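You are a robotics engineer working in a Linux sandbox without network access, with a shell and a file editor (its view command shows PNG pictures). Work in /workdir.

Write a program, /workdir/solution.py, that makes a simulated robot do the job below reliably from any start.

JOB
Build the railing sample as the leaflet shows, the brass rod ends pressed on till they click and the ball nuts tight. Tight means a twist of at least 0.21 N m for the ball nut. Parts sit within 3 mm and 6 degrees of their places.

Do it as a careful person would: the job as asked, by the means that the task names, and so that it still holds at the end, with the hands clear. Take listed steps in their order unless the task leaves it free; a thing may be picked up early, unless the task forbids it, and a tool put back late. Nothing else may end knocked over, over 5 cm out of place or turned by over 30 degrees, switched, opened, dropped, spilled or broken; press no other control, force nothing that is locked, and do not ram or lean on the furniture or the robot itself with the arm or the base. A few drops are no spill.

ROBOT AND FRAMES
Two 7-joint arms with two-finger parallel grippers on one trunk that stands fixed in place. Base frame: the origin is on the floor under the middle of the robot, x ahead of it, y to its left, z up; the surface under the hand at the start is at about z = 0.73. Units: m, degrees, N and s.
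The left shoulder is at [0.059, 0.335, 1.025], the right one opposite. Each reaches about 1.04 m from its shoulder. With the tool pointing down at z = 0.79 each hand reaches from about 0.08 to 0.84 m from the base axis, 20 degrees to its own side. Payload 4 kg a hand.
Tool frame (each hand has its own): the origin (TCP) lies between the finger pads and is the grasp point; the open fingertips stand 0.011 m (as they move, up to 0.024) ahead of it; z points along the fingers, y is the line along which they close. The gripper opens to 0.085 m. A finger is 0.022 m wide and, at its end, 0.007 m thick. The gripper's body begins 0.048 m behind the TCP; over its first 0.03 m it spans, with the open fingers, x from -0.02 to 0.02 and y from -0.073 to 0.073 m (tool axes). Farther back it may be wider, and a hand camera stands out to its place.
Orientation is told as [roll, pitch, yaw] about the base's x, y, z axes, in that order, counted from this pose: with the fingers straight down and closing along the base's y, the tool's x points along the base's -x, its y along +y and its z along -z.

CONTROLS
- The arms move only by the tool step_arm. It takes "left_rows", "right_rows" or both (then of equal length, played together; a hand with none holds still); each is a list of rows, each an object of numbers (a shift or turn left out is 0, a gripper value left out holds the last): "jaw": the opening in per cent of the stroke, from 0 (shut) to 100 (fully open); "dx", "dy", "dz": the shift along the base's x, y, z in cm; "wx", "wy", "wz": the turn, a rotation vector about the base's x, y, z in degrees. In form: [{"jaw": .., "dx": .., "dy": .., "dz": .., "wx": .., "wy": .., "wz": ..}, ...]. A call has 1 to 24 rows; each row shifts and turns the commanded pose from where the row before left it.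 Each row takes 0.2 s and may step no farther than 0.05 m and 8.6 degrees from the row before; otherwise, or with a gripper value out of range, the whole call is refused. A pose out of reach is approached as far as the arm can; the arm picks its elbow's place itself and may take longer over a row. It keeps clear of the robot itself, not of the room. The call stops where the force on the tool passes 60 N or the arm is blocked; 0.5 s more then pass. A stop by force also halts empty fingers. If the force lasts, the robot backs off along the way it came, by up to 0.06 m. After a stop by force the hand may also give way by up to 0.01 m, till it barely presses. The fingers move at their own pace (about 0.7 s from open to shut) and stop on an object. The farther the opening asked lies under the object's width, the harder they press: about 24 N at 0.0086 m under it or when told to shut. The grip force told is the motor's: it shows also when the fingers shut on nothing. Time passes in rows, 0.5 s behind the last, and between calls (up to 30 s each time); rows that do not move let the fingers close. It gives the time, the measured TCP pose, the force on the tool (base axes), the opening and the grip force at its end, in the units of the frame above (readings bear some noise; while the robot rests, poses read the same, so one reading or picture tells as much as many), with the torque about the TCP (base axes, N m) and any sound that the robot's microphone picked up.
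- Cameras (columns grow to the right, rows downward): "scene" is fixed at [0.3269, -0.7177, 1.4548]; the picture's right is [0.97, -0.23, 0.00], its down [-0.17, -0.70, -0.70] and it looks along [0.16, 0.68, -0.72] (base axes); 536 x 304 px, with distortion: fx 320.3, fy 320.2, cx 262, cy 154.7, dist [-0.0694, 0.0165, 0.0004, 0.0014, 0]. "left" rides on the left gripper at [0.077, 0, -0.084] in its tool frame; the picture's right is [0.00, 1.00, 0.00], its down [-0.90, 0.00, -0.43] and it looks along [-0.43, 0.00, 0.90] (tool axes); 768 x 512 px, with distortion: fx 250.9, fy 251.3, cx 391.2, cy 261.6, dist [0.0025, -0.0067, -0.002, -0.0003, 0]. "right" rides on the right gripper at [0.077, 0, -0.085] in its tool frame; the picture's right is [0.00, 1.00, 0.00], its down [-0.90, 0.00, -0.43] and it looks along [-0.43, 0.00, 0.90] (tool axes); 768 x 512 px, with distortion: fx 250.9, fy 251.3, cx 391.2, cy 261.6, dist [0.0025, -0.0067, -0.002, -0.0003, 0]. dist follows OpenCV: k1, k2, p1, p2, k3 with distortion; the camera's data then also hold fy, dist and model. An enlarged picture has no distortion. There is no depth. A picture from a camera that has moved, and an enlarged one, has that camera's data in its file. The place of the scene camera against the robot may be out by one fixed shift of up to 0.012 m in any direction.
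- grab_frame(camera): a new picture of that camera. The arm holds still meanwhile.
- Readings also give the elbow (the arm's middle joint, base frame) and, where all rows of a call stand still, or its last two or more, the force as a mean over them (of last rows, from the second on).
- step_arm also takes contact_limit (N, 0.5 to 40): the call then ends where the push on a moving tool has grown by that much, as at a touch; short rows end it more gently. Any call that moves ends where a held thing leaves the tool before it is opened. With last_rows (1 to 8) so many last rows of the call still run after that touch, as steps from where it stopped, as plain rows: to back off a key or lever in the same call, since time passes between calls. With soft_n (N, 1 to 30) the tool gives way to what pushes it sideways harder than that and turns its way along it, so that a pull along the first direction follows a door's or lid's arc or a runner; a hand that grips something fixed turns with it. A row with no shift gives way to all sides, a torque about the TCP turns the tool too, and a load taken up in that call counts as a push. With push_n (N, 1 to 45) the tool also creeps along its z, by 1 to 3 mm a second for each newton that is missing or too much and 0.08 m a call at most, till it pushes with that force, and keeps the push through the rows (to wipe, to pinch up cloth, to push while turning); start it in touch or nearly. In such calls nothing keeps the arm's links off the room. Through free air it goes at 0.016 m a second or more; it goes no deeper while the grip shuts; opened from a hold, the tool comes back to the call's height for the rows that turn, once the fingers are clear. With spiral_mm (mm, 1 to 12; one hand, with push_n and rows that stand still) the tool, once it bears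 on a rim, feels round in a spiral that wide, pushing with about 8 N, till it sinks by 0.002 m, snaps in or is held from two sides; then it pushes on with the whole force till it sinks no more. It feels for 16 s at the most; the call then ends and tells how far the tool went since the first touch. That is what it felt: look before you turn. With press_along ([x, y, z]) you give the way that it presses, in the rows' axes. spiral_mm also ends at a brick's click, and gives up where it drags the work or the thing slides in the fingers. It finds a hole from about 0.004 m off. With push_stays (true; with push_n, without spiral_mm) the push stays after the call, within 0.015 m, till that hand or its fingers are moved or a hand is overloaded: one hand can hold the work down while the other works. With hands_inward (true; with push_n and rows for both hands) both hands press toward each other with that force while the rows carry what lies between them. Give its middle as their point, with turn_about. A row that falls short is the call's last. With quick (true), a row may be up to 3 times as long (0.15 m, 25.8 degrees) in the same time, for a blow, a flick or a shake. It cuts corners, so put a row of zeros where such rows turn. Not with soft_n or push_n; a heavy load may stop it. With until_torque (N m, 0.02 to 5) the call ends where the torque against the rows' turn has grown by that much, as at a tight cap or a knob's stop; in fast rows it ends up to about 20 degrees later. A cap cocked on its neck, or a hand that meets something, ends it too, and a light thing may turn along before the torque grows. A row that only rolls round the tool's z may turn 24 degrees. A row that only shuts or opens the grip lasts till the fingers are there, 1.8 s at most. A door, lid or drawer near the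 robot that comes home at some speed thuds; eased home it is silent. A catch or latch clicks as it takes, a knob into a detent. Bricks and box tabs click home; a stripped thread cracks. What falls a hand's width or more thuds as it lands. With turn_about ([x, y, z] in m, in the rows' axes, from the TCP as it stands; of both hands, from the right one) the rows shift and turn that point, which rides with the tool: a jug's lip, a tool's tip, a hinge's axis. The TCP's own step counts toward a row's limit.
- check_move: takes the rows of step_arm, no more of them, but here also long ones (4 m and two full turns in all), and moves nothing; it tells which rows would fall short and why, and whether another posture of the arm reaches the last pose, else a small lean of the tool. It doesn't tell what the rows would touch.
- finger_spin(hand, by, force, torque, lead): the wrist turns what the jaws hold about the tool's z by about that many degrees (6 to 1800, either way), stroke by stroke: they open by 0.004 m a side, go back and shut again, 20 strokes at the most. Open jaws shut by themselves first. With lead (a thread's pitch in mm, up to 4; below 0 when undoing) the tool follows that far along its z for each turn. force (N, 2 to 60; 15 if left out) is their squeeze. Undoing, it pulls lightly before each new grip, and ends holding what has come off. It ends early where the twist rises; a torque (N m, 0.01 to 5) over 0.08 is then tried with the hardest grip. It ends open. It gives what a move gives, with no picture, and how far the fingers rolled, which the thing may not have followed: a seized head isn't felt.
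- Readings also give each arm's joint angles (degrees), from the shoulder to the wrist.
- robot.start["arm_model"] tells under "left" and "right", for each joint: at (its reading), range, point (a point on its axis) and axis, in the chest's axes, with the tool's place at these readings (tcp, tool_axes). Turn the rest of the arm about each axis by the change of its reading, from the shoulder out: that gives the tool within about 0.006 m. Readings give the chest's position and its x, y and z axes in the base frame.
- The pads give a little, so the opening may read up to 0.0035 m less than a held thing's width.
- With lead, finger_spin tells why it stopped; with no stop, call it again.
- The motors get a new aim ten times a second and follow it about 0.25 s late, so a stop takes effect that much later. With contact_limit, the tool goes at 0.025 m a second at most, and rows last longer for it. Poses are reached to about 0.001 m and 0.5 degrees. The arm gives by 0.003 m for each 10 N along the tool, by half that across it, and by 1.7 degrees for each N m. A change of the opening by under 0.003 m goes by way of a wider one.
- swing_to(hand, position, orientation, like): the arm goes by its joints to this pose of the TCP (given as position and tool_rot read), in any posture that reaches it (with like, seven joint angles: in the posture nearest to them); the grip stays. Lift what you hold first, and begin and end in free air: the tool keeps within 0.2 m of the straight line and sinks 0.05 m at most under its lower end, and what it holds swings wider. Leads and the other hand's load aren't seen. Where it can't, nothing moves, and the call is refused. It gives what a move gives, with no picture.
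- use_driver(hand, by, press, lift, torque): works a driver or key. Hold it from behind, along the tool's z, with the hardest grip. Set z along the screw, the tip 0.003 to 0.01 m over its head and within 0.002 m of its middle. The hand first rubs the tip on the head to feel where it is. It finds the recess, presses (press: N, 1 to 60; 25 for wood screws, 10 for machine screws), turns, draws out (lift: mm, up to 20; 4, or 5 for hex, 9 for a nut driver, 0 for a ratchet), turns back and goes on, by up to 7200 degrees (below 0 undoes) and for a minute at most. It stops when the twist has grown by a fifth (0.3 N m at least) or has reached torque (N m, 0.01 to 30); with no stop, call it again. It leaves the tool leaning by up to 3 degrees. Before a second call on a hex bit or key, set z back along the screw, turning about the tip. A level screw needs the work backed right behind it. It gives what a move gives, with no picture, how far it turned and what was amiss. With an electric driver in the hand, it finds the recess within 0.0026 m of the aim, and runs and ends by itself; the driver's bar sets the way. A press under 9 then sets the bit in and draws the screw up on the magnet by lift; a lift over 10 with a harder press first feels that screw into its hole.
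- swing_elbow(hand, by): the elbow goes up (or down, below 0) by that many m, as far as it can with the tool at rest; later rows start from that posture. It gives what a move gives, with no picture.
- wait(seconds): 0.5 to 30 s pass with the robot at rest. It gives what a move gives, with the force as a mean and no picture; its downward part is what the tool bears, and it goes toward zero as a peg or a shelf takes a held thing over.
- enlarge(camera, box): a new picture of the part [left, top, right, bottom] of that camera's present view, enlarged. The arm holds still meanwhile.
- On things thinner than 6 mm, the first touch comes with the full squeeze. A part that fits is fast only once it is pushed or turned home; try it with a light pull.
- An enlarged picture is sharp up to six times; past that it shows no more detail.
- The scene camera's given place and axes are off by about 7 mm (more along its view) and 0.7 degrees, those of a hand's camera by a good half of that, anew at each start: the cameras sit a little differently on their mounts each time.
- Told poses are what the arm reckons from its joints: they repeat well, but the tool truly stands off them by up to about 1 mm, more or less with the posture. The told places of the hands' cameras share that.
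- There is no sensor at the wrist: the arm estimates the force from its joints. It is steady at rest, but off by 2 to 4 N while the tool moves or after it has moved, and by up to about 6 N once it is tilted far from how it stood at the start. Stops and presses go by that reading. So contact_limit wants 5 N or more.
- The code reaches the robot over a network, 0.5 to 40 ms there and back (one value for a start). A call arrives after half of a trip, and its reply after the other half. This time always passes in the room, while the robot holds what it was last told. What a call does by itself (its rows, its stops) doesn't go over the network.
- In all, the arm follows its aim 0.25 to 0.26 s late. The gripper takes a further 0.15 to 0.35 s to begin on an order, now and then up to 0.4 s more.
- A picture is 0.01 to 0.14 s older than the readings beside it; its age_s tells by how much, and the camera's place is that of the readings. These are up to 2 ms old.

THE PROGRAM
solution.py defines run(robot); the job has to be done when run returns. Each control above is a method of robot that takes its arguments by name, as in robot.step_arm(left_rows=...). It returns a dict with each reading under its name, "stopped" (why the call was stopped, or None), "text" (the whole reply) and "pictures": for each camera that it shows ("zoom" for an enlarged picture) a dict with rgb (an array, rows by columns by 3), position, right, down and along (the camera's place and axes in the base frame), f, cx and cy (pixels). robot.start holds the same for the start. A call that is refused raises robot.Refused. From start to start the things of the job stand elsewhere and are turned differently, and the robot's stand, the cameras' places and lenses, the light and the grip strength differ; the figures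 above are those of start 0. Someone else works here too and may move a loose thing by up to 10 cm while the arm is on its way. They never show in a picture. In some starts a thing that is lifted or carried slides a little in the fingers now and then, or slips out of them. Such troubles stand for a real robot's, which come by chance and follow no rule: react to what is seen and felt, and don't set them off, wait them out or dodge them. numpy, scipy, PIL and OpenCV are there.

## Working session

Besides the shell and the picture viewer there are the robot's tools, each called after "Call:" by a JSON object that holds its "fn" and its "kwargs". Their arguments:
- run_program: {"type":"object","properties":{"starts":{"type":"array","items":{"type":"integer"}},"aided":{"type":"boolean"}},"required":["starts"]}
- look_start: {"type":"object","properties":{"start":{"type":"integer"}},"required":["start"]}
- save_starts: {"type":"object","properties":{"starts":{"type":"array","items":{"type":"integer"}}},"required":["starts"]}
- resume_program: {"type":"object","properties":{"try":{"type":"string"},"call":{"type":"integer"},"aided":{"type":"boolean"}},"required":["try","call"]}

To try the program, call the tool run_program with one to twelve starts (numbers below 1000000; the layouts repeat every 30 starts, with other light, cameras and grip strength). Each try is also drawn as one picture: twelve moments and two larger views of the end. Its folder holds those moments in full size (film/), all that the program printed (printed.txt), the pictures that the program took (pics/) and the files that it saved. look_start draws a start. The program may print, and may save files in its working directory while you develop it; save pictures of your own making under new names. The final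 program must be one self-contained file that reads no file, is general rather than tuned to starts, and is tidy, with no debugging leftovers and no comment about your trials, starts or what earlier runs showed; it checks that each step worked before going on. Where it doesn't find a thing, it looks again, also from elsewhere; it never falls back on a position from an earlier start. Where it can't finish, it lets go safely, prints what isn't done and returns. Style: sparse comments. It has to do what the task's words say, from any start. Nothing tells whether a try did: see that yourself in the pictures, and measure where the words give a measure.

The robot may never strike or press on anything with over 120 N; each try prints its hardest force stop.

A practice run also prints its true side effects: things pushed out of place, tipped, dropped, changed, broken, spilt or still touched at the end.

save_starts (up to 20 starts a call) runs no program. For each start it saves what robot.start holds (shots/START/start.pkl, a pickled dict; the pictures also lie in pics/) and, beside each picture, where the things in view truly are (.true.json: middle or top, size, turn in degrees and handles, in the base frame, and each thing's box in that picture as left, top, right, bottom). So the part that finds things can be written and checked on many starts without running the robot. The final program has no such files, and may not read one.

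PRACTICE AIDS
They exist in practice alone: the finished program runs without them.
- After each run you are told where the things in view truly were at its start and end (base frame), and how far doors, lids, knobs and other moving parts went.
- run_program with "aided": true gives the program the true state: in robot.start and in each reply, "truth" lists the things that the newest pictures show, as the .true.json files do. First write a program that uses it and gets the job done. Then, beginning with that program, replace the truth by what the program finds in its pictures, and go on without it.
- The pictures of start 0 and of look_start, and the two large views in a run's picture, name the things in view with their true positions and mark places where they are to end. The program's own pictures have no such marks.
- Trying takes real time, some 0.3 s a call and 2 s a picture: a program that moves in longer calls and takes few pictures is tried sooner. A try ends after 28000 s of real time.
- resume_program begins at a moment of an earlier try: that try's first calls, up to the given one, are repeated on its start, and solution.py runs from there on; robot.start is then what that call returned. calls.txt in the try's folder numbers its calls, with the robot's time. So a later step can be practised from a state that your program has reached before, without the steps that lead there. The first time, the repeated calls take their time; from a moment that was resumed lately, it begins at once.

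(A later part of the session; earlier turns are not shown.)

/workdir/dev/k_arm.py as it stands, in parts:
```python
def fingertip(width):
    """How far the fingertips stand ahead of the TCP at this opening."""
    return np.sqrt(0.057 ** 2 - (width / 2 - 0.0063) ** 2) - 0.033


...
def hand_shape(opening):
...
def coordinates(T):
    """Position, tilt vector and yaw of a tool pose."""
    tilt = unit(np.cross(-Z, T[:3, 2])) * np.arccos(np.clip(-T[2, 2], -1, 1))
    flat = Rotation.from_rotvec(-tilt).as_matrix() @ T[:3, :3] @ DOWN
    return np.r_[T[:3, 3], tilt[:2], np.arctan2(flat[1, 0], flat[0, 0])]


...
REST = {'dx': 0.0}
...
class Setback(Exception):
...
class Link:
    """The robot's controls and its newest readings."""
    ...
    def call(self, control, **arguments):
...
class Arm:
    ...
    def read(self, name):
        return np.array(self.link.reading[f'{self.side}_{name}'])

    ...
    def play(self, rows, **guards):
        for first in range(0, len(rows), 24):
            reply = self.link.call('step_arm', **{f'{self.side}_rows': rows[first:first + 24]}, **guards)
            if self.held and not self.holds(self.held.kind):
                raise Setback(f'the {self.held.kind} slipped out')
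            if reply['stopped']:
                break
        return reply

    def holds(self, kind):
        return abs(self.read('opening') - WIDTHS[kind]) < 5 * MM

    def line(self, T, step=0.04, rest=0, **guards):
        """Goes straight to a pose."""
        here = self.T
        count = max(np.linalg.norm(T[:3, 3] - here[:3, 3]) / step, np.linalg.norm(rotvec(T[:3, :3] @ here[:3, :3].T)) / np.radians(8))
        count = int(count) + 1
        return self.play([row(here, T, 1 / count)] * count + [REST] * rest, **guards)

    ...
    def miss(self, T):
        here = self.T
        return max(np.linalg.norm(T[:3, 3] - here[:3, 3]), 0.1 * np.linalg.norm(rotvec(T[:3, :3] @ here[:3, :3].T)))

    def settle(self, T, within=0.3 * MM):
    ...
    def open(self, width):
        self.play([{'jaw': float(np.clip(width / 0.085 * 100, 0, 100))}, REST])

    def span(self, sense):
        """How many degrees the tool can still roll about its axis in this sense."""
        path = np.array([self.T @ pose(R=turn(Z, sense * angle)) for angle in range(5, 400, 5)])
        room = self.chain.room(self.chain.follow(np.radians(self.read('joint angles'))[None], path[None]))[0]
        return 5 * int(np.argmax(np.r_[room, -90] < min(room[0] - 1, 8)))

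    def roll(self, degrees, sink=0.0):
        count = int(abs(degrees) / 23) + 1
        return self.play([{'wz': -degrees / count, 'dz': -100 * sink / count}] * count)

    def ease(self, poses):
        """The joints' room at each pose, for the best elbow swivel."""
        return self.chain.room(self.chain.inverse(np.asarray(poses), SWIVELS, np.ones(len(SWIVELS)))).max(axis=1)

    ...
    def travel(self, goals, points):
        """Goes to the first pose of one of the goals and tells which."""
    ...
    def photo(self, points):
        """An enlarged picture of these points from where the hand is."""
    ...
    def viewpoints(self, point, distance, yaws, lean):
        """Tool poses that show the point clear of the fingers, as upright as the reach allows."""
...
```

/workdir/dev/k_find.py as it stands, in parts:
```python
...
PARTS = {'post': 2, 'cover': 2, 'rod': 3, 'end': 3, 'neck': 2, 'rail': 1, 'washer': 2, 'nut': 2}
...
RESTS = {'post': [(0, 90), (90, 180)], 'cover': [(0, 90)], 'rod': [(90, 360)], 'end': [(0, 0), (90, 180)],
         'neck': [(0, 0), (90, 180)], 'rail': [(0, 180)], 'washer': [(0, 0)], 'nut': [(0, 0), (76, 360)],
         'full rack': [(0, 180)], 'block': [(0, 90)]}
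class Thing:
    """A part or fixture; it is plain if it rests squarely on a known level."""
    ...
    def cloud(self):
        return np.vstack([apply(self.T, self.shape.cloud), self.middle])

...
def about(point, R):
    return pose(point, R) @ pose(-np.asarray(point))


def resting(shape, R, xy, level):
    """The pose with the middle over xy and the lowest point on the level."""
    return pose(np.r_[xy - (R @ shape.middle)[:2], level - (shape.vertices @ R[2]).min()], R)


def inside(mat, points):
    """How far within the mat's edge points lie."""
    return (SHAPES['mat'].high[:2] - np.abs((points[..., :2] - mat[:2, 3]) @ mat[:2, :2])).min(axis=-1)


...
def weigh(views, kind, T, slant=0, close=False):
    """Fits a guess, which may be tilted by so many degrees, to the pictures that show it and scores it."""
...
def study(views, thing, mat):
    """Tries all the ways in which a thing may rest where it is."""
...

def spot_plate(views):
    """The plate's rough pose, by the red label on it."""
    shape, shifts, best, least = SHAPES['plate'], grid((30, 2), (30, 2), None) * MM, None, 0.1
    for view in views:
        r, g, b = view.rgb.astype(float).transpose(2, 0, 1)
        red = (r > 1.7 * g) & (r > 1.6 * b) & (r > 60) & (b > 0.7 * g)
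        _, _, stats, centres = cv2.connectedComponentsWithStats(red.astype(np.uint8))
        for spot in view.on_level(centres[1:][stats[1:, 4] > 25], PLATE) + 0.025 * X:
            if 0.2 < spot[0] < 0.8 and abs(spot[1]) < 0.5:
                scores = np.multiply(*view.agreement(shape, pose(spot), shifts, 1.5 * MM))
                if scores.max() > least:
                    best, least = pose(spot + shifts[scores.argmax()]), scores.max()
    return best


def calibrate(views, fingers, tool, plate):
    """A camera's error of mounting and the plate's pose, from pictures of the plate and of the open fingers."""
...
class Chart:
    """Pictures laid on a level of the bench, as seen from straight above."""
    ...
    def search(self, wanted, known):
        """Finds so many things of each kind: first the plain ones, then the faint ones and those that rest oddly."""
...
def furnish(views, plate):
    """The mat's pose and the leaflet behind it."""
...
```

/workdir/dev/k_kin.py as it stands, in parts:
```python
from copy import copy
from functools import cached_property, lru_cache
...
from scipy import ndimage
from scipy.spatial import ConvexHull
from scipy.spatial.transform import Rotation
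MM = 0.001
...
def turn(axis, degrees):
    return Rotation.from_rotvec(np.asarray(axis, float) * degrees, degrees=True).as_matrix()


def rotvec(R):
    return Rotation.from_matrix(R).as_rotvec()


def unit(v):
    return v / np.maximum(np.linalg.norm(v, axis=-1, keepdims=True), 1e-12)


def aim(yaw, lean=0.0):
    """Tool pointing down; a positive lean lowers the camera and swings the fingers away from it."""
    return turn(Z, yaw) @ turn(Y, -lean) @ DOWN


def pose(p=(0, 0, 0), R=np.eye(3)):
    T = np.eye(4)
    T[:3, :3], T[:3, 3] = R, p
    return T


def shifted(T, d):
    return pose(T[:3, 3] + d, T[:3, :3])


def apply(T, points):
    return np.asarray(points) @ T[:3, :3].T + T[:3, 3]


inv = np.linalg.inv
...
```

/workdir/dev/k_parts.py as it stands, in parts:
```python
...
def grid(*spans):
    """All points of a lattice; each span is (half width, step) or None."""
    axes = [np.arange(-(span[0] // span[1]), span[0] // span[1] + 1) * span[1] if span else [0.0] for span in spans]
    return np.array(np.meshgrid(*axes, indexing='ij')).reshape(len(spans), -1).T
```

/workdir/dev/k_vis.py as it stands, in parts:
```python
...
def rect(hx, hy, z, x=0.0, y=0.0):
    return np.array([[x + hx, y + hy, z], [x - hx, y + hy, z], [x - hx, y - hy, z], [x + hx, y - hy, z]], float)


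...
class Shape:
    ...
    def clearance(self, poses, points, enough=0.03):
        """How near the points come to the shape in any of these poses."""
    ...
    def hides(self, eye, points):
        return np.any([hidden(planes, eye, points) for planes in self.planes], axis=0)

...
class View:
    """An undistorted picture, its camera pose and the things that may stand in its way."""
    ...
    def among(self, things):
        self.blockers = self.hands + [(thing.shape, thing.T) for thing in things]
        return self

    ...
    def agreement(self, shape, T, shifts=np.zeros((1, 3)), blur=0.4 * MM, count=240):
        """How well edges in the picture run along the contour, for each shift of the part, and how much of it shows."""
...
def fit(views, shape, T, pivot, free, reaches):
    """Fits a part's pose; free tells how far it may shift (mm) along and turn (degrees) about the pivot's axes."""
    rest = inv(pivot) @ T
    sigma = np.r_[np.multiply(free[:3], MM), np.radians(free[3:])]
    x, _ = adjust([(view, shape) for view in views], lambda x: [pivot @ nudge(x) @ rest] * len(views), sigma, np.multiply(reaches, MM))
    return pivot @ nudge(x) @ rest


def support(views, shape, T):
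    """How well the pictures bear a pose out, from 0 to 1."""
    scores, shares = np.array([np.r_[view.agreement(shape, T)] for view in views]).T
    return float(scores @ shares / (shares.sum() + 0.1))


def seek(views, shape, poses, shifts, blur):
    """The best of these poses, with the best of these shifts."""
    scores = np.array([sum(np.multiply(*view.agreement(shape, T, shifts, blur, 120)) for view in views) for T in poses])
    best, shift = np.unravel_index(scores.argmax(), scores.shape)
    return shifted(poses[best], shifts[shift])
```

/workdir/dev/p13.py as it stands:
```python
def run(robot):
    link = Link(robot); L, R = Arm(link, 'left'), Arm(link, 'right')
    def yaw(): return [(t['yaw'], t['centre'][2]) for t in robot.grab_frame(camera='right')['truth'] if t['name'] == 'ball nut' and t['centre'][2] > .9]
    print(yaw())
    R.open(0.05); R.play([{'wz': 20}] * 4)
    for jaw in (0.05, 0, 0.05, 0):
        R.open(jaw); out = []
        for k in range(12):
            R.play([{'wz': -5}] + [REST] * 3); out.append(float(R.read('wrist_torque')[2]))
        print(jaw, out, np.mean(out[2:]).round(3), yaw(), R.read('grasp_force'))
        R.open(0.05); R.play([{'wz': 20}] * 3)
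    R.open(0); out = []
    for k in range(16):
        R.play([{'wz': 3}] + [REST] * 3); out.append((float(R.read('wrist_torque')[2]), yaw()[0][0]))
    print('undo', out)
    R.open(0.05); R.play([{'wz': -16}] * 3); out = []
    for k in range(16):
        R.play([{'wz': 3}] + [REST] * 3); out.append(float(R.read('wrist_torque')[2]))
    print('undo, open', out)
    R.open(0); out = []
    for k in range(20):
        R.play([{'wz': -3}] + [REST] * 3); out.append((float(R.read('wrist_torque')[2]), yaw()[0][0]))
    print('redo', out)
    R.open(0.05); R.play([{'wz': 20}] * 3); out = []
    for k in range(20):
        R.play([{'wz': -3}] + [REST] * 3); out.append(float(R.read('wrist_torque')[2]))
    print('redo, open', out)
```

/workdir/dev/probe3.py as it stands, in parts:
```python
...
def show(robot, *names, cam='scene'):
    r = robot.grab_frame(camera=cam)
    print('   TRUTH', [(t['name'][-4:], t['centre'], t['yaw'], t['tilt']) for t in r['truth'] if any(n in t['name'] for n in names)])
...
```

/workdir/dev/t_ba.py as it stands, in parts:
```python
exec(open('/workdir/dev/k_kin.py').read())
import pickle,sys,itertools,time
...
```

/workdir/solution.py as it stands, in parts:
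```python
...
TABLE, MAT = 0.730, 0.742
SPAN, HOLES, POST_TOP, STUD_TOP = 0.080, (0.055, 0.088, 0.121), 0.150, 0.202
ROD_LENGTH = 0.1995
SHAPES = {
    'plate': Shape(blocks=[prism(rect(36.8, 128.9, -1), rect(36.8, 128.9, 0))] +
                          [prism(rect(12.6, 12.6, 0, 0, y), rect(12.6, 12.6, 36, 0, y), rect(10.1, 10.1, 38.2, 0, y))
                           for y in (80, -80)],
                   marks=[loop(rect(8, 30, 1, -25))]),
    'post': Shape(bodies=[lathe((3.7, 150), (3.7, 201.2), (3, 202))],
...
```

```bash
cd /workdir/dev && cat > k_bench.py <<'E'


YAWS = tuple(range(0, 360, 30))
STACK = {'cover': 0.0, 'neck': POST_TOP, 'rail': 0.1643, 'washer': 0.1843, 'nut': 0.193}
SURE, DOUBTFUL = 0.42, 0.25
CEILING = grid((0.5, 0.02), (0.8, 0.02), None) + [0.65, 0, 0.95]


class Bench:
    """What is known of the bench, and the looking that keeps it up to date."""

    def __init__(self, robot):
        self.link = Link(robot)
        self.arms = self.left, self.right = Arm(self.link, 'left'), Arm(self.link, 'right')
        self.plate = self.mat = self.active = self.gauged = None
        self.fixtures, self.loose, self.built = [], [], {}
        self.missed = {}
        self.unseen = np.vstack([CEILING, CEILING[CEILING[:, 0] > 0.78] + 0.05 * Z])
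        self.parked = set()

    @property
    def things(self):
        return self.fixtures + self.loose + list(self.built.values())

    def others(self, *things):
        return [other for other in self.things if other not in things]

    def obstacles(self, arm, *but):
        other = self.arms[arm is self.left]
        return np.vstack([self.unseen, apply(other.T, other.hand.cloud)] + [thing.cloud for thing in self.others(*but)])

    def park(self, arm):
        if arm not in self.parked:
            side = arm.chain.outward
            arm.travel([[pose([0.28, side * 0.56, 1.1], aim(side * yaw))] for yaw in range(-90, 210, 30)], self.obstacles(arm))
            self.parked.add(arm)

    def use(self, arm):
        self.park(self.arms[arm is self.left])
        self.parked.discard(arm)
        self.active = arm

    def nearest_arms(self, point):
        return sorted(self.arms, key=lambda arm: np.linalg.norm(arm.chain.shoulder - point) - 0.12 * (arm is self.active))

    def look(self, arm, points, distance, yaws=YAWS, lean=0, subjects=()):
        """Takes the camera to a place that shows the points and gives its picture, or None if there is no such place."""
        middle, obstacles = (points.min(axis=0) + points.max(axis=0)) / 2, self.obstacles(arm)
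        tall = [thing for thing in self.others(*subjects) if thing.middle[2] > middle[2] + 0.03 and subjects]
        for far in distance * np.array([1, 1.3, 1.7]):
            poses = [T for T in arm.viewpoints(middle, far, yaws, lean) if arm.clearance(T[None], obstacles) > 0.02 and not any(
                thing.shape.hides(apply(inv(thing.T) @ T, arm.camera[:3, 3]), apply(inv(thing.T), middle[None]))[0] for thing in tall)]
            if poses:
                arm.travel([[T] for T in poses], obstacles)
                return arm.photo(points)
        return None

    def circle(self, arm, points, distance, subjects=()):
        """Pictures of the points from up to three sides."""
        yaws = YAWS
        for _ in range(3):
            view = self.look(arm, points, distance, yaws, 10, subjects) if yaws else None
            if view is None:
                return
            yield view
            yaws = [yaw for yaw in yaws if np.cos(np.radians(yaw) - coordinates(arm.T)[5]) < 0.2]

    def find_plate(self):
        plate = spot_plate([View(picture) for picture in self.link.robot.start['pictures'].values()])
        for arm, yaw in product(self.arms, (0, 180)):
            if plate is None:
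                self.use(arm)
                view = self.look(arm, rect(0.25, 0.35, PLATE, 0.5), 0.45, [yaw])
                plate = spot_plate([view]) if view else None
        if plate is None:
            raise Setback('the base plate was not found')
        return plate

    def tiles(self, arm, centre, offsets, distance=0.42):
        """Pictures of this arm's half of the bench."""
        side = arm.chain.outward
        views = [self.look(arm, rect(0.3, 0.19, MAT, centre[0], centre[1] + side * y), distance, [side * 90]) for y in offsets]
        return [view for view in views if view]

    def tune(self, arm, plate):
        """Calibrates the arm's camera on the plate; gives the plate's pose and pictures of the bench."""
        self.use(arm)
        arm.open(0.085)
        side, corners = arm.chain.outward, Thing('plate', plate).box(0.02)
        yaws = np.arange(0, 360, 90) * side
        views = [self.look(arm, corners, 0.38 if yaw % 180 == 0 else 0.34, [yaw]) for yaw in yaws]
        fingers, tool = arm.photo(apply(arm.T, rect(0.02, 0.075, 0.0))), arm.T
        fingers.blockers = []
        tiles = self.tiles(arm, plate[:3, 3], (0.0, 0.17, 0.33, 0.5) if side > 0 else (0.05, 0.22, 0.39, 0.56))
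        views = [view for view in views if view]
        arm.mount, plate, quality = calibrate(views + tiles[:2], fingers, tool, plate)
        for view in views + tiles:
            view.T = view.told @ arm.mount
        return (plate, tiles) if quality > 0.35 else (spot_plate(views + tiles), None)

    def explore(self):
        plate, views = self.find_plate(), []
        for arm in self.arms:
            for _ in range(3):
                seen, tiles = self.tune(arm, plate)
                plate = plate if seen is None else seen
                if tiles:
                    break
            else:
                raise Setback('the base plate was not made out')
            views += tiles
        self.plate = Thing('plate', plate)
        self.mat, leaflet = furnish(views, plate)
        self.fixtures = [self.plate, leaflet]
        wanted = {kind: count for kind, count in PARTS.items() if kind != 'rod'} | {'full rack': 1, 'block': 2}
        for thing in self.chart(views).search(wanted, self.things):
            if thing.kind == 'full rack':
                self.fixtures.append(Thing('rack', thing.T))
                self.loose += [Thing('rod', thing.T @ slot, thing.score) for slot in SLOTS]
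            else:
                (self.loose if thing.kind in PARTS else self.fixtures).append(thing)

    def chart(self, views, centre=None, half=0.16):
        low, high = self.mat[:2, 3] - [0.205, 0.68], self.mat[:2, 3] + [0.38, 0.68]
        if centre is not None:
            low, high = np.maximum(low, centre[:2] - half), np.minimum(high, centre[:2] + half)
        return Chart([view.among([]) for view in views], self.mat, low, high)

    def lacking(self):
        counts = {kind: count - sum(thing.kind == kind for thing in self.things) for kind, count in PARTS.items()}
        return {kind: count for kind, count in counts.items() if count > 0}

    def lose(self, thing, where):
        self.loose = [other for other in self.loose if other is not thing]
        self.missed[thing.kind] = np.r_[where[:2], MAT]

    def hunt(self, kind):
        """Looks for a missing part, first where it was missed and then all over the bench."""
        spot = self.missed.pop(kind, None)
        if spot is not None:
            arm = self.nearest_arms(spot)[0]
            self.use(arm)
            half = 0.13 + SHAPES[kind].radius
            views = list(self.circle(arm, rect(half, half, MAT, *spot[:2]), 0.3))
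            found = self.chart(views, spot, half).search({kind: 1}, self.things) if views else []
            if found and found[0].score > 0.3:
                self.loose += found
                return
        views, jitter = [], np.random.uniform(-0.05, 0.05, 2)
        for arm in self.nearest_arms(self.plate.middle):
            self.use(arm)
            views += self.tiles(arm, self.plate.middle[:2] + jitter, (0.07, 0.24, 0.41, 0.58))
        self.loose += self.chart(views).search(self.lacking(), self.things)

    def inspect(self, arm, thing, thorough=False):
        """Looks closely at a loose part, brings its pose up to date and gives the pictures."""
        self.use(arm)
        views, seen = [], None
        for view in self.circle(arm, thing.box(0.02), 0.18 + thing.shape.radius, [thing]):
            views.append(view.among(self.others(thing)))
            if thing.plain and not thorough:
                seen = weigh(views, thing.kind, thing.T, close=True)
                if seen.score > SURE:
                    break
        else:
            seen = study(views, thing, self.mat) if views else None
        if seen is None or seen.score < DOUBTFUL:
            self.lose(thing, thing.middle)
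            raise Setback(f'the {thing.kind} is not where it seemed to be')
        thing.T, thing.score, thing.plain = seen.T, seen.score, seen.plain
        return views

    def place(self, kind, index):
        """Where a part belongs in the sample as it stands."""
        if kind == 'post':
            return self.plate.T @ pose([0, SPAN * (1 - 2 * index), 0], turn(Z, 90))
        posts = [self.built['post', k].T for k in (0, 1)]
        if kind in ('cover', 'neck', 'washer', 'nut'):
            return posts[index] @ pose(STACK[kind] * Z)
        left, right = (apply(post, (STACK[kind] if kind == 'rail' else HOLES[index]) * Z) for post in posts)
        along = unit(right - left)
        across = unit(np.cross(Z, along))
        if kind == 'rail':
            return pose((left + right) / 2, np.c_[along, across, np.cross(along, across)])
        return pose(left - 0.015 * along if kind == 'rod' else right + 0.0155 * along, np.c_[np.cross(across, along), across, along])

    def gauge(self, arm, yaws=(0, 30, 150, 180, 210, 330)):
        """Measures where the plate and its posts stand and gives the picture."""
        self.use(arm)
        plate = self.plate
        for margin in (0.0, 0.11):
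            box = apply(plate.T, np.vstack([rect(0.045 + margin, 0.135 + margin, 0), rect(0.025, 0.13, 0.21 if self.built else 0.04)]))
            view = self.look(arm, box, 0.32, yaws, 10)
            if view is None:
                raise Setback('there is no view of the plate')
            frame = [(thing.shape, inv(plate.T) @ thing.T) for thing in self.things if thing is plate or thing.kind == 'post' and thing not in self.loose]
            T = locate(view.among(self.others(plate) if not margin else []), frame, plate.T, 0.008 + margin)
            if T is not None:
                break
        else:
            raise Setback('the plate is not where it was')
        move, plate.T = T @ inv(plate.T), T
        for thing in self.built.values():
            thing.T = move @ thing.T
        for (kind, index), thing in self.built.items():
            if kind == 'post':
                T = self.place(kind, index)
                thing.T = fit([view.among(self.others(thing))], thing.shape, T, T, (0.3, 0.3, 0.1, 0.4, 0.4, 0.6), (2.5, 1.5, 1, 0.7))
            else:
                thing.T = self.place(kind, index)
        self.gauged = arm
        return view

    def shown(self, view, thing):
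        """How well a picture shows the thing in its place."""
        view.among(self.others(thing))
        T = fit([view], thing.shape, thing.T, pose(thing.middle), (0.6, 0.6, 0.3, 0.3, 0.3, 0.5), (1.5, 1))
        return support([view], thing.shape, T)

    def free_spots(self, arm, thing):
        """Clear places on the mat, the handiest first."""
        spots = apply(self.mat, grid((0.16, 0.02), (0.4, 0.02), None))
        room = cKDTree(np.vstack([other.cloud[:, :2] for other in self.others(thing)])).query(spots[:, :2])[0]
        reach = np.ptp(thing.shape.vertices @ turn(Y, RESTS[thing.kind][0][0])[:2].T, axis=0).max() / 2
        room = np.minimum(room, inside(self.mat, spots) + 0.03) - reach
        cost = 0.15 * np.linalg.norm(spots[:, :2] - [0.45, 0.25 * arm.chain.outward], axis=1) - np.minimum(room, 0.07)
        chosen = []
        for k in np.argsort(cost):
            if room[k] > 0.015 and len(chosen) < 4 and all(np.linalg.norm(spots[k] - other) > 0.07 for other in chosen):
                chosen.append(spots[k])
        return chosen
E
python - <<'E'
s=open('/workdir/dev/k_find.py').read()
s=s.replace("def spot_plate(views):",'''def locate(view, frame, T, reach):
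    """The pose of the plate, which may have slid this far; frame holds the shapes that ride on it. None if it doesn't show."""
    step = max(reach / 36, MM)
    turns = np.linspace(-1, 1, 3 + 2 * int(reach / 0.012)) * min(reach / 0.006, 25)
    shifts = grid((reach, step), (reach, step), None)
    poses = [T @ pose(R=turn(Z, angle)) for angle in turns]
    scores = np.array([sum(np.multiply(*view.agreement(shape, U @ local, shifts, 0.7 * step)) for shape, local in frame) for U in poses])
    best, shift = np.unravel_index(scores.argmax(), scores.shape)
    T, plate = shifted(poses[best], shifts[shift]), SHAPES['plate']
    T = fit([view], plate, T, T, (2, 2, 0.05, 0.01, 0.01, 1), (2 + step / MM, 1.5, 1, 0.7))
    return T if support([view], plate, T) > 0.25 else None


def spot_plate(views):''')
open('/workdir/dev/k_find.py','w').write(s)
s=open('/workdir/dev/k_kin.py').read()
s=s.replace("import ConvexHull","import ConvexHull, cKDTree")
open('/workdir/dev/k_kin.py','w').write(s)
E
cat > k_job.py <<'E'


# Grips in the part's frame: the tool's lean, and where the fingertips lie (mm). The spare ones only serve to set a part down anew.
GRIPS = {'post': [(0, 0, 134), (45, 0, 95)], 'cover': [(40, 2.4, 7.9)], 'rod': [(110, 7.5, 17), (110, 3, 15.5)],
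         'end': [(30, 5.5, 6.5), (45, 2, 8.5)], 'neck': [(0, 0, 1), (15, 2.6, 3.8), (30, 5.5, 6.5), (45, 4, 8.5)],
         'rail': [(0, 0, 2), (20, 0, 6)], 'washer': [(0, 0, 0.2), (20, 7, 3.8)], 'nut': [(0, 0, 14)]}
SPARE_GRIPS = {'post': [(30, 5, 125)], 'cover': [(0, 0, 1), (20, 0, 5)], 'rod': [(90, 4, 90)], 'end': [(0, 0, 2)], 'neck': [],
               'rail': [(0, 30, 2), (0, -30, 2)], 'washer': [(35, 7, 6.5)], 'nut': [(25, 4.5, 16.5), (45, 6.5, 19.6)]}
PERIODS = {'post': 180, 'cover': 90, 'rail': 180}
ENTRIES = {'post': 0.038, 'cover': POST_TOP, 'rod': ROD_LENGTH, 'end': 0.009}
PUSH = pose([-0.0146, 0, -0.0237], aim(0, 110))
ROD_STOP = 0.028
NUT_TURN, NUT_TRAVEL, TIGHT = 2190, 0.0076, 0.21


def grips(kind, table):
    for lean, x, z in table[kind]:
        T = pose([x * MM, 0, z * MM], aim(0, lean)) @ pose(-fingertip(WIDTHS[kind]) * Z)
        yield from [pose(R=turn(Z, yaw)) @ T for yaw in ((0, 90) if kind == 'post' else (0,))]


def alike(kind, T):
    """The poses in which a part lies just the same."""
    if kind not in PERIODS:
        T = T @ pose(R=turn(Z, np.degrees(np.arctan2(-T[2, 1], -T[2, 0]))))
    faces = [T, T @ about(SHAPES[kind].middle, turn(Y, 180))] if kind in ('neck', 'rail') else [T]
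    return [face @ pose(R=turn(Z, angle)) for face in faces for angle in range(0, 360, PERIODS.get(kind, 30))]


def nearest(kind, T, reference):
    """The like pose that is turned least from the reference."""
    T = max(alike(kind, T), key=lambda U: np.trace(U[:3, :3].T @ reference[:3, :3]))
    if kind in PERIODS:
        return T
    R = T[:3, :3].T @ reference[:3, :3]
    return T @ pose(R=turn(Z, np.degrees(np.arctan2(R[1, 0] - R[0, 1], R[0, 0] + R[1, 1]))))


def handy(T):
    return T[2, 2] < -0.35 and abs(T[2, 1]) < 0.3


def regrip(view, tool, thing):
    """The pose of a held part in the tool's frame, as a picture shows it; it can only slide and swivel between the pads."""
    shape, T, pads = thing.shape, tool @ thing.grip, tool @ pose(0.012 * Z)
    swivel = 0.6 if shape.radius > 0.05 else 0.2
    steady = fit([view], shape, T, pads, (0.6, 0.2, 0.15, 0.1, swivel, 0.1), (2, 1.4, 1, 0.7))
    poses = [about(pads[:3, 3], turn(tool[:3, 1], angle)) @ T for angle in np.arange(-16, 17) * (0.5 if shape.radius > 0.05 else 1.5)]
    slid = seek([view], shape, poses, grid((14, 0.7), None, (14, 0.7)) @ tool[:3, :3].T * MM, 0.5 * MM)
    slid = fit([view], shape, slid, pads, (2, 0.2, 2, 0.1, 3, 0.1), (1.5, 1, 0.7, 0.5))
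    return inv(tool) @ (slid if support([view], shape, slid) > support([view], shape, steady) + 0.12 else steady)


class Job(Bench):
    def ground(self, points):
        return np.where(inside(self.mat, points) > -2 * MM, MAT, TABLE)

    def picks(self, arm, thing, grip, lift):
        """Clear ways to take this grip, as the part's pose, the tool's pose and the hover above it, and the opening for them."""
        width, obstacles, options = WIDTHS[thing.kind], self.obstacles(arm, thing), []
        for opening in (width + 0.016, width + 0.009):
            hand, shut = hand_shape(round(opening / MM)), hand_shape(round(width / MM))
            for T in alike(thing.kind, thing.T):
                G = T @ grip
                if not handy(G):
                    continue
                local = np.vstack([hand.cloud, hand.vertices, shut.vertices])
                points = apply(G, local)
                rise = max((self.ground(points) + np.where(local[:, 2] > -0.015, 0.3 * MM, 6 * MM) - points[:, 2]).max(), 0)
                height = max(thing.cloud[:, 2].max() - points[:, 2].min() + 0.025, 0.05)
                poses = np.array([shifted(G, (rise + z) * Z) for z in np.linspace(0, height, 5)])
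                if rise <= lift and arm.ease(poses[[0, -1]]).min() > 8 and hand.clearance(poses, obstacles, 0.004) > 2.5 * MM:
                    options.append((T, poses[0], poses[-1]))
            if options:
                break
        return options, opening

    def placings(self, arm, thing, grip, targets, way, entry):
        """Clear ways to bring the part to one of the targets in this grip, as the hover and the tool's last pose."""
        hand, obstacles, options = hand_shape(round(WIDTHS[thing.kind] / MM) + 16), self.obstacles(arm, thing), []
        for D in [T @ grip for target in targets for T in alike(thing.kind, target)]:
            poses = np.array([shifted(D, -way * d) for d in np.linspace(entry + 0.025, ROD_STOP if thing.kind == 'rod' and entry else 0.007, 6)])
            if handy(D) and arm.ease(poses[[0, -1]]).min() > 8 and hand.clearance(poses, obstacles, 0.004) > 2.5 * MM:
                if apply(D, hand.vertices)[:, 2].min() > MAT - 2 * MM:
                    options.append([poses[0], D])
        return options

    def approach(self, kind, index):
        """A part's place, the way along which it goes there, and how far before it the part is still free."""
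        target = self.place(kind, index)
        free = ENTRIES[kind] if kind in ('post', 'rod', 'end') else STUD_TOP - STACK[kind]
        return [target], target[:3, 2] * (1 if kind == 'rod' else -1), free

    def aside(self, arm, thing):
        tilt = RESTS[thing.kind][0][0]
        turns = [turn(Z, yaw) @ turn(Y, tilt) for yaw in (range(0, 360, 90) if tilt else (0, 90) if thing.kind in PERIODS else (0,))]
        return [resting(thing.shape, R, spot[:2], MAT) for spot in self.free_spots(arm, thing) for R in turns], -Z, 0.0

    def plan(self, arm, thing, index):
        """A grip that takes the part to its place or, with no index, to a clear spot on the mat."""
        kind = thing.kind
        course = self.aside(arm, thing) if index is None else self.approach(kind, index)
        choices = [*grips(kind, SPARE_GRIPS), *grips(kind, GRIPS)] if index is None else grips(kind, GRIPS)
        for grip in choices:
            options, opening = self.picks(arm, thing, grip, 6 * MM if index is None else 2 * MM)
            if options and self.placings(arm, thing, grip, *course):
                return grip, options, opening
        return None

    def able(self, thing):
        return {'rod': [self.left], 'end': [self.right]}.get(thing.kind) or self.nearest_arms(thing.middle)

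    def pick(self, arm, thing, views, grip, options, opening):
        kind = thing.kind
        arm.open(opening)
        T, G, hover = options[arm.travel([[hover, G] for _, G, hover in options], self.obstacles(arm))]
        views = views[-3:] + [arm.photo(thing.box(0.015)).among(self.others(thing))]
        seen = weigh(views[-1:], kind, T, 0 if thing.plain else 1, close=True)
        if seen.score > DOUBTFUL and np.linalg.norm(seen.middle - thing.middle) < 2.5 * MM:
            seen = weigh(views, kind, T, 0 if thing.plain else 2, close=True)
        actual = nearest(kind, seen.T, T)
        if seen.score < DOUBTFUL or np.trace(actual[:3, :3].T @ T[:3, :3]) < 2.97 or np.linalg.norm(seen.middle - thing.middle) > 0.004:
            thing.T, thing.plain = seen.T if seen.score > DOUBTFUL else thing.T, False
            raise Setback(f'the {kind} does not lie as it seemed to')
        G, thing.T = actual @ inv(T) @ G, actual
        arm.settle(shifted(G, min(hover[2, 3] - G[2, 3] - 0.02, 0.05) * Z), 0.6 * MM)
        if not self.advance(arm, G, -Z, 1.5 * MM, 0.0):
            self.unseen = np.vstack([self.unseen, apply(arm.T, [[0, y * (opening / 2 + 0.004), 0.022] for y in (1, -1)])])
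            raise Setback(f'the fingers met something beside the {kind}')
        arm.open(0)
        if not arm.holds(kind):
            thing.plain = False
            raise Setback(f'the fingers missed the {kind}')
        off = inv(thing.T @ grip) @ arm.T
        thing.grip = inv(grip @ pose(off[:3, 3] * [1, 0, 1], turn(Y, np.degrees(rotvec(off[:3, :3])[1]))))
        if kind == 'washer' and abs(thing.T[2, 3] - RAISED) < 2 * MM:
            self.fixtures.append(Thing('block', shifted(thing.T, -0.012 * Z)))
        self.loose.remove(thing)
        arm.held = thing
        arm.shift(0.06 * Z, step=0.02)

    def advance(self, arm, T, way, within, beyond=2 * MM, limit=8):
        """Feels along a way till the tool is at this pose; tells whether it got there."""
        gap = (T[:3, 3] - arm.T[:3, 3]) @ way
        for _ in range(4):
            arm.shift(way * (gap + beyond), step=0.004, contact_limit=limit)
            before, gap = gap, (T[:3, 3] - arm.T[:3, 3]) @ way
            if gap < within or before - gap < 1.5 * MM:
                break
        return gap < within

    def carry(self, arm, targets, way, entry):
        """Takes the held part to just before one of the targets; gives the part's pose there."""
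        thing = arm.held
        options = self.placings(arm, thing, inv(thing.grip), targets, way, entry)
        if not options:
            raise Setback(f'the {thing.kind} cannot be placed in this grip')
        return options[arm.travel(options, self.obstacles(arm))][1] @ thing.grip

    def aim_at(self, arm, target, way, distance):
        """Looks how the part sits in the fingers and lines it up this far before the target; gives the tool's last pose."""
        thing = arm.held
        thing.T = arm.T @ thing.grip
        thing.grip = regrip(arm.photo(thing.box(0.012)).among(self.things), arm.T, thing)
        D = nearest(thing.kind, target, arm.T @ thing.grip) @ inv(thing.grip)
        if arm.miss(shifted(D, -way * (distance + 0.02))) > 0.004:
            arm.line(shifted(D, -way * (distance + 0.02)), step=0.01)
        arm.settle(shifted(D, -way * distance))
        return D

    def release(self, arm):
        thing, arm.held = arm.held, None
        thing.T = arm.T @ thing.grip
        arm.open(WIDTHS[thing.kind] + 0.016)
        return thing

    def withdraw(self, arm, distance=0.06):
        arm.shift(-distance * arm.T[:3, 2], step=0.02)

    def set_down(self, arm):
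        D = self.aim_at(arm, self.carry(arm, *self.aside(arm, arm.held)), -Z, 0.012)
        self.advance(arm, D, -Z, 0.5 * MM, limit=6)
        thing = self.release(arm)
        thing.T, thing.plain = D @ thing.grip, True
        self.loose.append(thing)
        arm.shift((0.03 + thing.cloud[:, 2].max() - arm.T[2, 3] + 0.025) * Z, step=0.02)

    def fetch(self, kind, index):
        """Picks up a part of this kind in a grip that suits its place, setting it down anew where need be; gives the arm."""
        if not any(thing.kind == kind for thing in self.loose):
            self.hunt(kind)
        parts = sorted((thing for thing in self.loose if thing.kind == kind), key=lambda thing: -thing.score - thing.plain)
        if not parts:
            raise Setback(f'no {kind} was found')
        ready = ((thing, arm) for thing in parts if thing.plain for arm in self.able(thing) if self.plan(arm, thing, index))
        thing, arm = next(ready, None) or (parts[0], self.nearest_arms(parts[0].middle)[0])
        for last in (False, True):
            if self.gauged is not arm:
                self.gauge(arm)
            views = self.inspect(arm, thing)
            plan = self.plan(arm, thing, index) if arm in self.able(thing) and (thing.plain or last) else None
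            if plan:
                self.pick(arm, thing, views, *plan)
                return arm
            plan = None if last else self.plan(arm, thing, None)
            if plan is None:
                break
            self.pick(arm, thing, views, *plan)
            self.set_down(arm)
            arm = self.able(thing)[0]
        thing.score /= 2
        raise Setback(f'there is no way to grip the {kind}')

    def seat(self, arm, kind, index):
        """Slides the held part onto its spigot, post or stud, or into its holes."""
        targets, way, free = self.approach(kind, index)
        target = self.carry(arm, targets, way, free)
        if kind == 'nut':
            arm.roll(-arm.span(-1))
        short = {'rod': ROD_STOP, 'nut': NUT_TRAVEL}.get(kind, 0.0)
        across = np.linalg.svd(way[None])[2][1:]
        for offset in ([0, 0], [1, 0], [-1, 0], [0, 1], [0, -1]):
            D = shifted(self.aim_at(arm, shifted(target, 1.5 * MM * (offset @ across)), way, free + 0.004), -way * short)
            if kind == 'cover':
                self.advance(arm, shifted(D, -way * (POST_TOP + 0.004)), way, MM, 0.0)
            if self.advance(arm, D, way, 1.0 * MM if kind == 'nut' else 2 * MM):
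                return
            if kind != 'rod':
                arm.play([REST] * 2, push_n=8, spiral_mm=3, press_along=way.tolist())
                if self.advance(arm, D, way, 2 * MM):
                    return
            arm.shift(way * ((D[:3, 3] - arm.T[:3, 3]) @ way + short - free - 0.024), step=0.01)
        raise Setback(f'the {kind} would not go home')

    def push_rod(self, index, limit):
        """Brings the shut left fingers against a rod's head; tells whether that lies at its post."""
        rod = self.place('rod', index)
        self.left.open(0)
        self.left.settle(shifted(rod @ PUSH, rod[:3, 2] * min((self.left.T[:3, 3] - apply(rod, PUSH[:3, 3])) @ rod[:3, 2], -0.01)), 0.6 * MM)
        self.advance(self.left, shifted(rod @ PUSH, 0.004 * rod[:3, 2]), rod[:3, 2], 0.006, limit=limit)
        return (apply(rod, PUSH[:3, 3]) - self.left.T[:3, 3]) @ rod[:3, 2] < 2.5 * MM

    def squeeze(self, way, distance):
        step = dict(zip(('dx', 'dy', 'dz'), (100 * distance * way).tolist()))
        self.link.call('step_arm', right_rows=[step, REST, REST], left_rows=[{key: -value for key, value in step.items()}, REST, REST])

    def click(self, index):
        """Presses the held end onto its pin while the left hand backs the rod."""
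        left, right = self.arms
        targets, way, free = self.approach('end', index)
        target = self.carry(right, targets, way, free)
        backing = self.place('rod', index) @ PUSH
        self.parked.discard(left)
        left.travel([[shifted(backing, 0.04 * way), backing]], self.obstacles(left))
        self.push_rod(index, 6)
        backed, self.link.heard = left.T[:3, 3], ''
        for attempt in range(4):
            D = self.aim_at(right, target, way, free + 0.004)
            right.shift(way * (free + 0.004), step=0.002, contact_limit=7)
            if (D[:3, 3] - right.T[:3, 3] + left.T[:3, 3] - backed) @ way > 0.005:
                right.play([REST] * 2, push_n=6, spiral_mm=3, press_along=way.tolist())
            steps = 0
            while 'snap' not in self.link.heard and steps < 10:
                self.squeeze(way, MM)
                steps += 1
            self.squeeze(way, MM)
            self.squeeze(way, -(steps + 1) * MM)
            if 'snap' in self.link.heard:
                self.built['end', index] = self.release(right)
                self.withdraw(right)
                left.shift(0.04 * way)
                return
            right.shift(-way * 0.028, step=0.01)
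            self.push_rod(index, 6)
        raise Setback('the end would not click')

    def twist(self, arm):
        """The mean torque against short turns of the tool."""
        torques = []
        for _ in range(7):
            arm.play([{'wz': -6.0}] + [REST] * 3)
            torques.append(arm.read('wrist_torque')[2])
        return np.mean(torques[1:])

    def regrasp(self, arm):
        arm.open(0.05)
        arm.roll(-arm.span(-1))
        arm.open(0)
        if not arm.holds('nut'):
            raise Setback('the nut came off its stud')

    def screw(self, arm):
        """Runs the nut down and turns on till the fingers slip on it; tells whether it is tight."""
        turned, arm.held = 0, None
        for extra in (200, 500, 1200, 1900):
            while turned < NUT_TURN + extra:
                if turned:
                    self.regrasp(arm)
                angle = max(min(arm.span(1) - 50 * (turned > NUT_TURN - 100), NUT_TURN + extra - turned), 20)
                arm.roll(angle, NUT_TRAVEL * (min(turned + angle, NUT_TURN) - min(turned, NUT_TURN)) / NUT_TURN)
                turned += angle
            if arm.span(1) < 45:
                self.regrasp(arm)
                arm.roll(60)
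            gripped = self.twist(arm)
            arm.open(0.05)
            arm.roll(-60)
            arm.roll(18)
            if gripped - self.twist(arm) >= TIGHT:
                return True
        return False

    def mount(self, kind, index):
        arm = self.fetch(kind, index)
        thing = arm.held
        if kind == 'end':
            self.click(index)
            return arm
        self.seat(arm, kind, index)
        if kind == 'nut':
            tight = self.screw(arm)
        else:
            self.release(arm)
        thing.T = self.place(kind, index)
        self.built[kind, index] = thing
        if kind == 'rod':
            arm.shift(-0.04 * thing.T[:3, 2])
            if not self.push_rod(index, 10):
                self.faults.append('a rod is not quite home')
            arm.shift(-0.04 * thing.T[:3, 2])
        else:
            self.withdraw(arm, 0.1 if kind == 'post' else 0.06)
        if kind == 'nut' and not tight:
            self.faults.append('a ball nut may not be tight')
        return arm

    def confirm(self, arm, kind, index):
        """Whether a picture from one side or the other shows the part in its place; if not, it counts as lost."""
        thing = self.built.setdefault((kind, index), Thing(kind, self.place(kind, index)))
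        for side in range(2):
            behind = np.cos(coordinates(arm.T)[5]) > 0
            if self.shown(self.gauge(arm, (150, 180, 210) if behind else (330, 0, 30)) if side else self.gauge(arm), thing) > DOUBTFUL:
                return True
        del self.built[kind, index]
        self.lose(thing, thing.middle)
        return False

    def recover(self):
        """Empties the hands and takes them clear."""
        self.link.call('wait', seconds=1)
        for arm in self.arms:
            if arm.held and not arm.holds(arm.held.kind):
                self.lose(arm.held, arm.T[:3, 3])
                arm.held = None
        for arm in sorted(set(self.arms) - self.parked, key=lambda arm: bool(arm.held)):
            if arm.held:
                self.use(arm)
                self.set_down(arm)
            else:
                arm.open(min(arm.read('opening') + 0.016, 0.085))
                self.withdraw(arm, 0.04)
        self.gauged = None

    def install(self, kind, index):
        for attempt in range(8):
            try:
                if attempt:
                    self.recover()
                if self.confirm(self.mount(kind, index), kind, index):
                    return
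            except Setback as setback:
                print(f'{kind} {index + 1}: {setback}')
        raise Setback(f'{kind} {index + 1} could not be fitted')

    def build(self):
        self.faults = []
        self.explore()
        for post in [thing for thing in self.loose if thing.kind == 'post' and thing.score < SURE]:
            with suppress(Setback):
                self.inspect(self.nearest_arms(post.middle)[0], post)
        self.unseen = np.empty((0, 3))
        for kind, count in PARTS.items():
            for index in range(count):
                self.install(kind, index)


def run(robot):
    job = Job(robot)
    try:
        job.build()
    except Setback as setback:
        print(setback)
        with suppress(Setback):
            job.recover()
    for arm in job.arms:
        with suppress(Setback):
            job.park(arm)
    undone = [f'{kind} {index + 1}' for kind, count in PARTS.items() for index in range(count) if (kind, index) not in job.built]
    print('not done: ' + ', '.join(undone + job.faults) if undone or job.faults else 'the sample is built')
E
sed -i 's/^from copy import copy/from contextlib import suppress\nfrom copy import copy/' k_kin.py; grep -o "stopped[^\"]*" -r ../runs/*/printed.txt | sed 's/.*txt://' | cut -c1-110 | sed 's/row [0-9]*/row N/' | sort | uniq -c | sort -rn | head; cat ../runs/021_start1/printed.txt | cut -c1-400 | head -6
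```

```text
      8 stopped in row N (left hand): the force on the tool changed by as much as was asked; the commanded pose now l
      6 stopped in row N (left hand): the force on the tool changed by as much as was asked; the commanded pose now li
      3 stopped: the twist at the wrist rose to the torque asked for']
      3 stopped in row N (right hand): the force on the tool changed by as much as was asked; the commanded pose now l
      2 stopped in row N (left hand): the force on the tool passed its limit at 64 N (the readings are from after the 
      1 stopped in row N (right hand): the force on the tool changed by as much as was asked; the commanded pose now 
      1 stopped in row N (right hand): it sank and bears again, or is held from two sides; the commanded pose is now t
      1 stopped in row N (left hand): the force on the tool changed by as much as was asked; the c']
[(-151.0, 0.968)]
0.05 [-0.09, -0.15, -0.23, -0.3, -0.36, -0.34, -0.19, -0.09, -0.14, -0.1, -0.17, -0.04] -0.196 [(-151.0, 0.968)] 0.0
0 [0.12, 0.32, 0.13, 0.13, 0.13, 0.37, 0.41, 0.32, 0.26, 0.09, 0.01, 0.17] 0.202 [(-153.0, 0.968)] 25.8
0.05 [-0.06, -0.06, -0.23, -0.26, -0.22, -0.1, -0.08, 0.02, -0.11, -0.09, 0.04, -0.09] -0.112 [(-153.0, 0.968)] 0.2
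0 [0.33, 0.2, 0.12, 0.07, 0.14, 0.15, 0.33, 0.31, 0.41, 0.29, 0.14, 0.14] 0.21 [(-155.0, 0.968)] 25.7
undo [(-0.34, -153.0), (-0.38, -152.0), (-0.39, -152.0), (-0.54, -152.0), (-0.37, -151.0), (-0.34, -151.0), (-0.32, -151.0), (-0.3, -151.0), (-0.33, -151.0), (-0.12, -151.0), (-0.29, -150.0), (-0.36, -150.0), (-0.54, -149.0), (-0.55, -147.0), (-0.53, -143.0), (-0.41, -140.0)]
```

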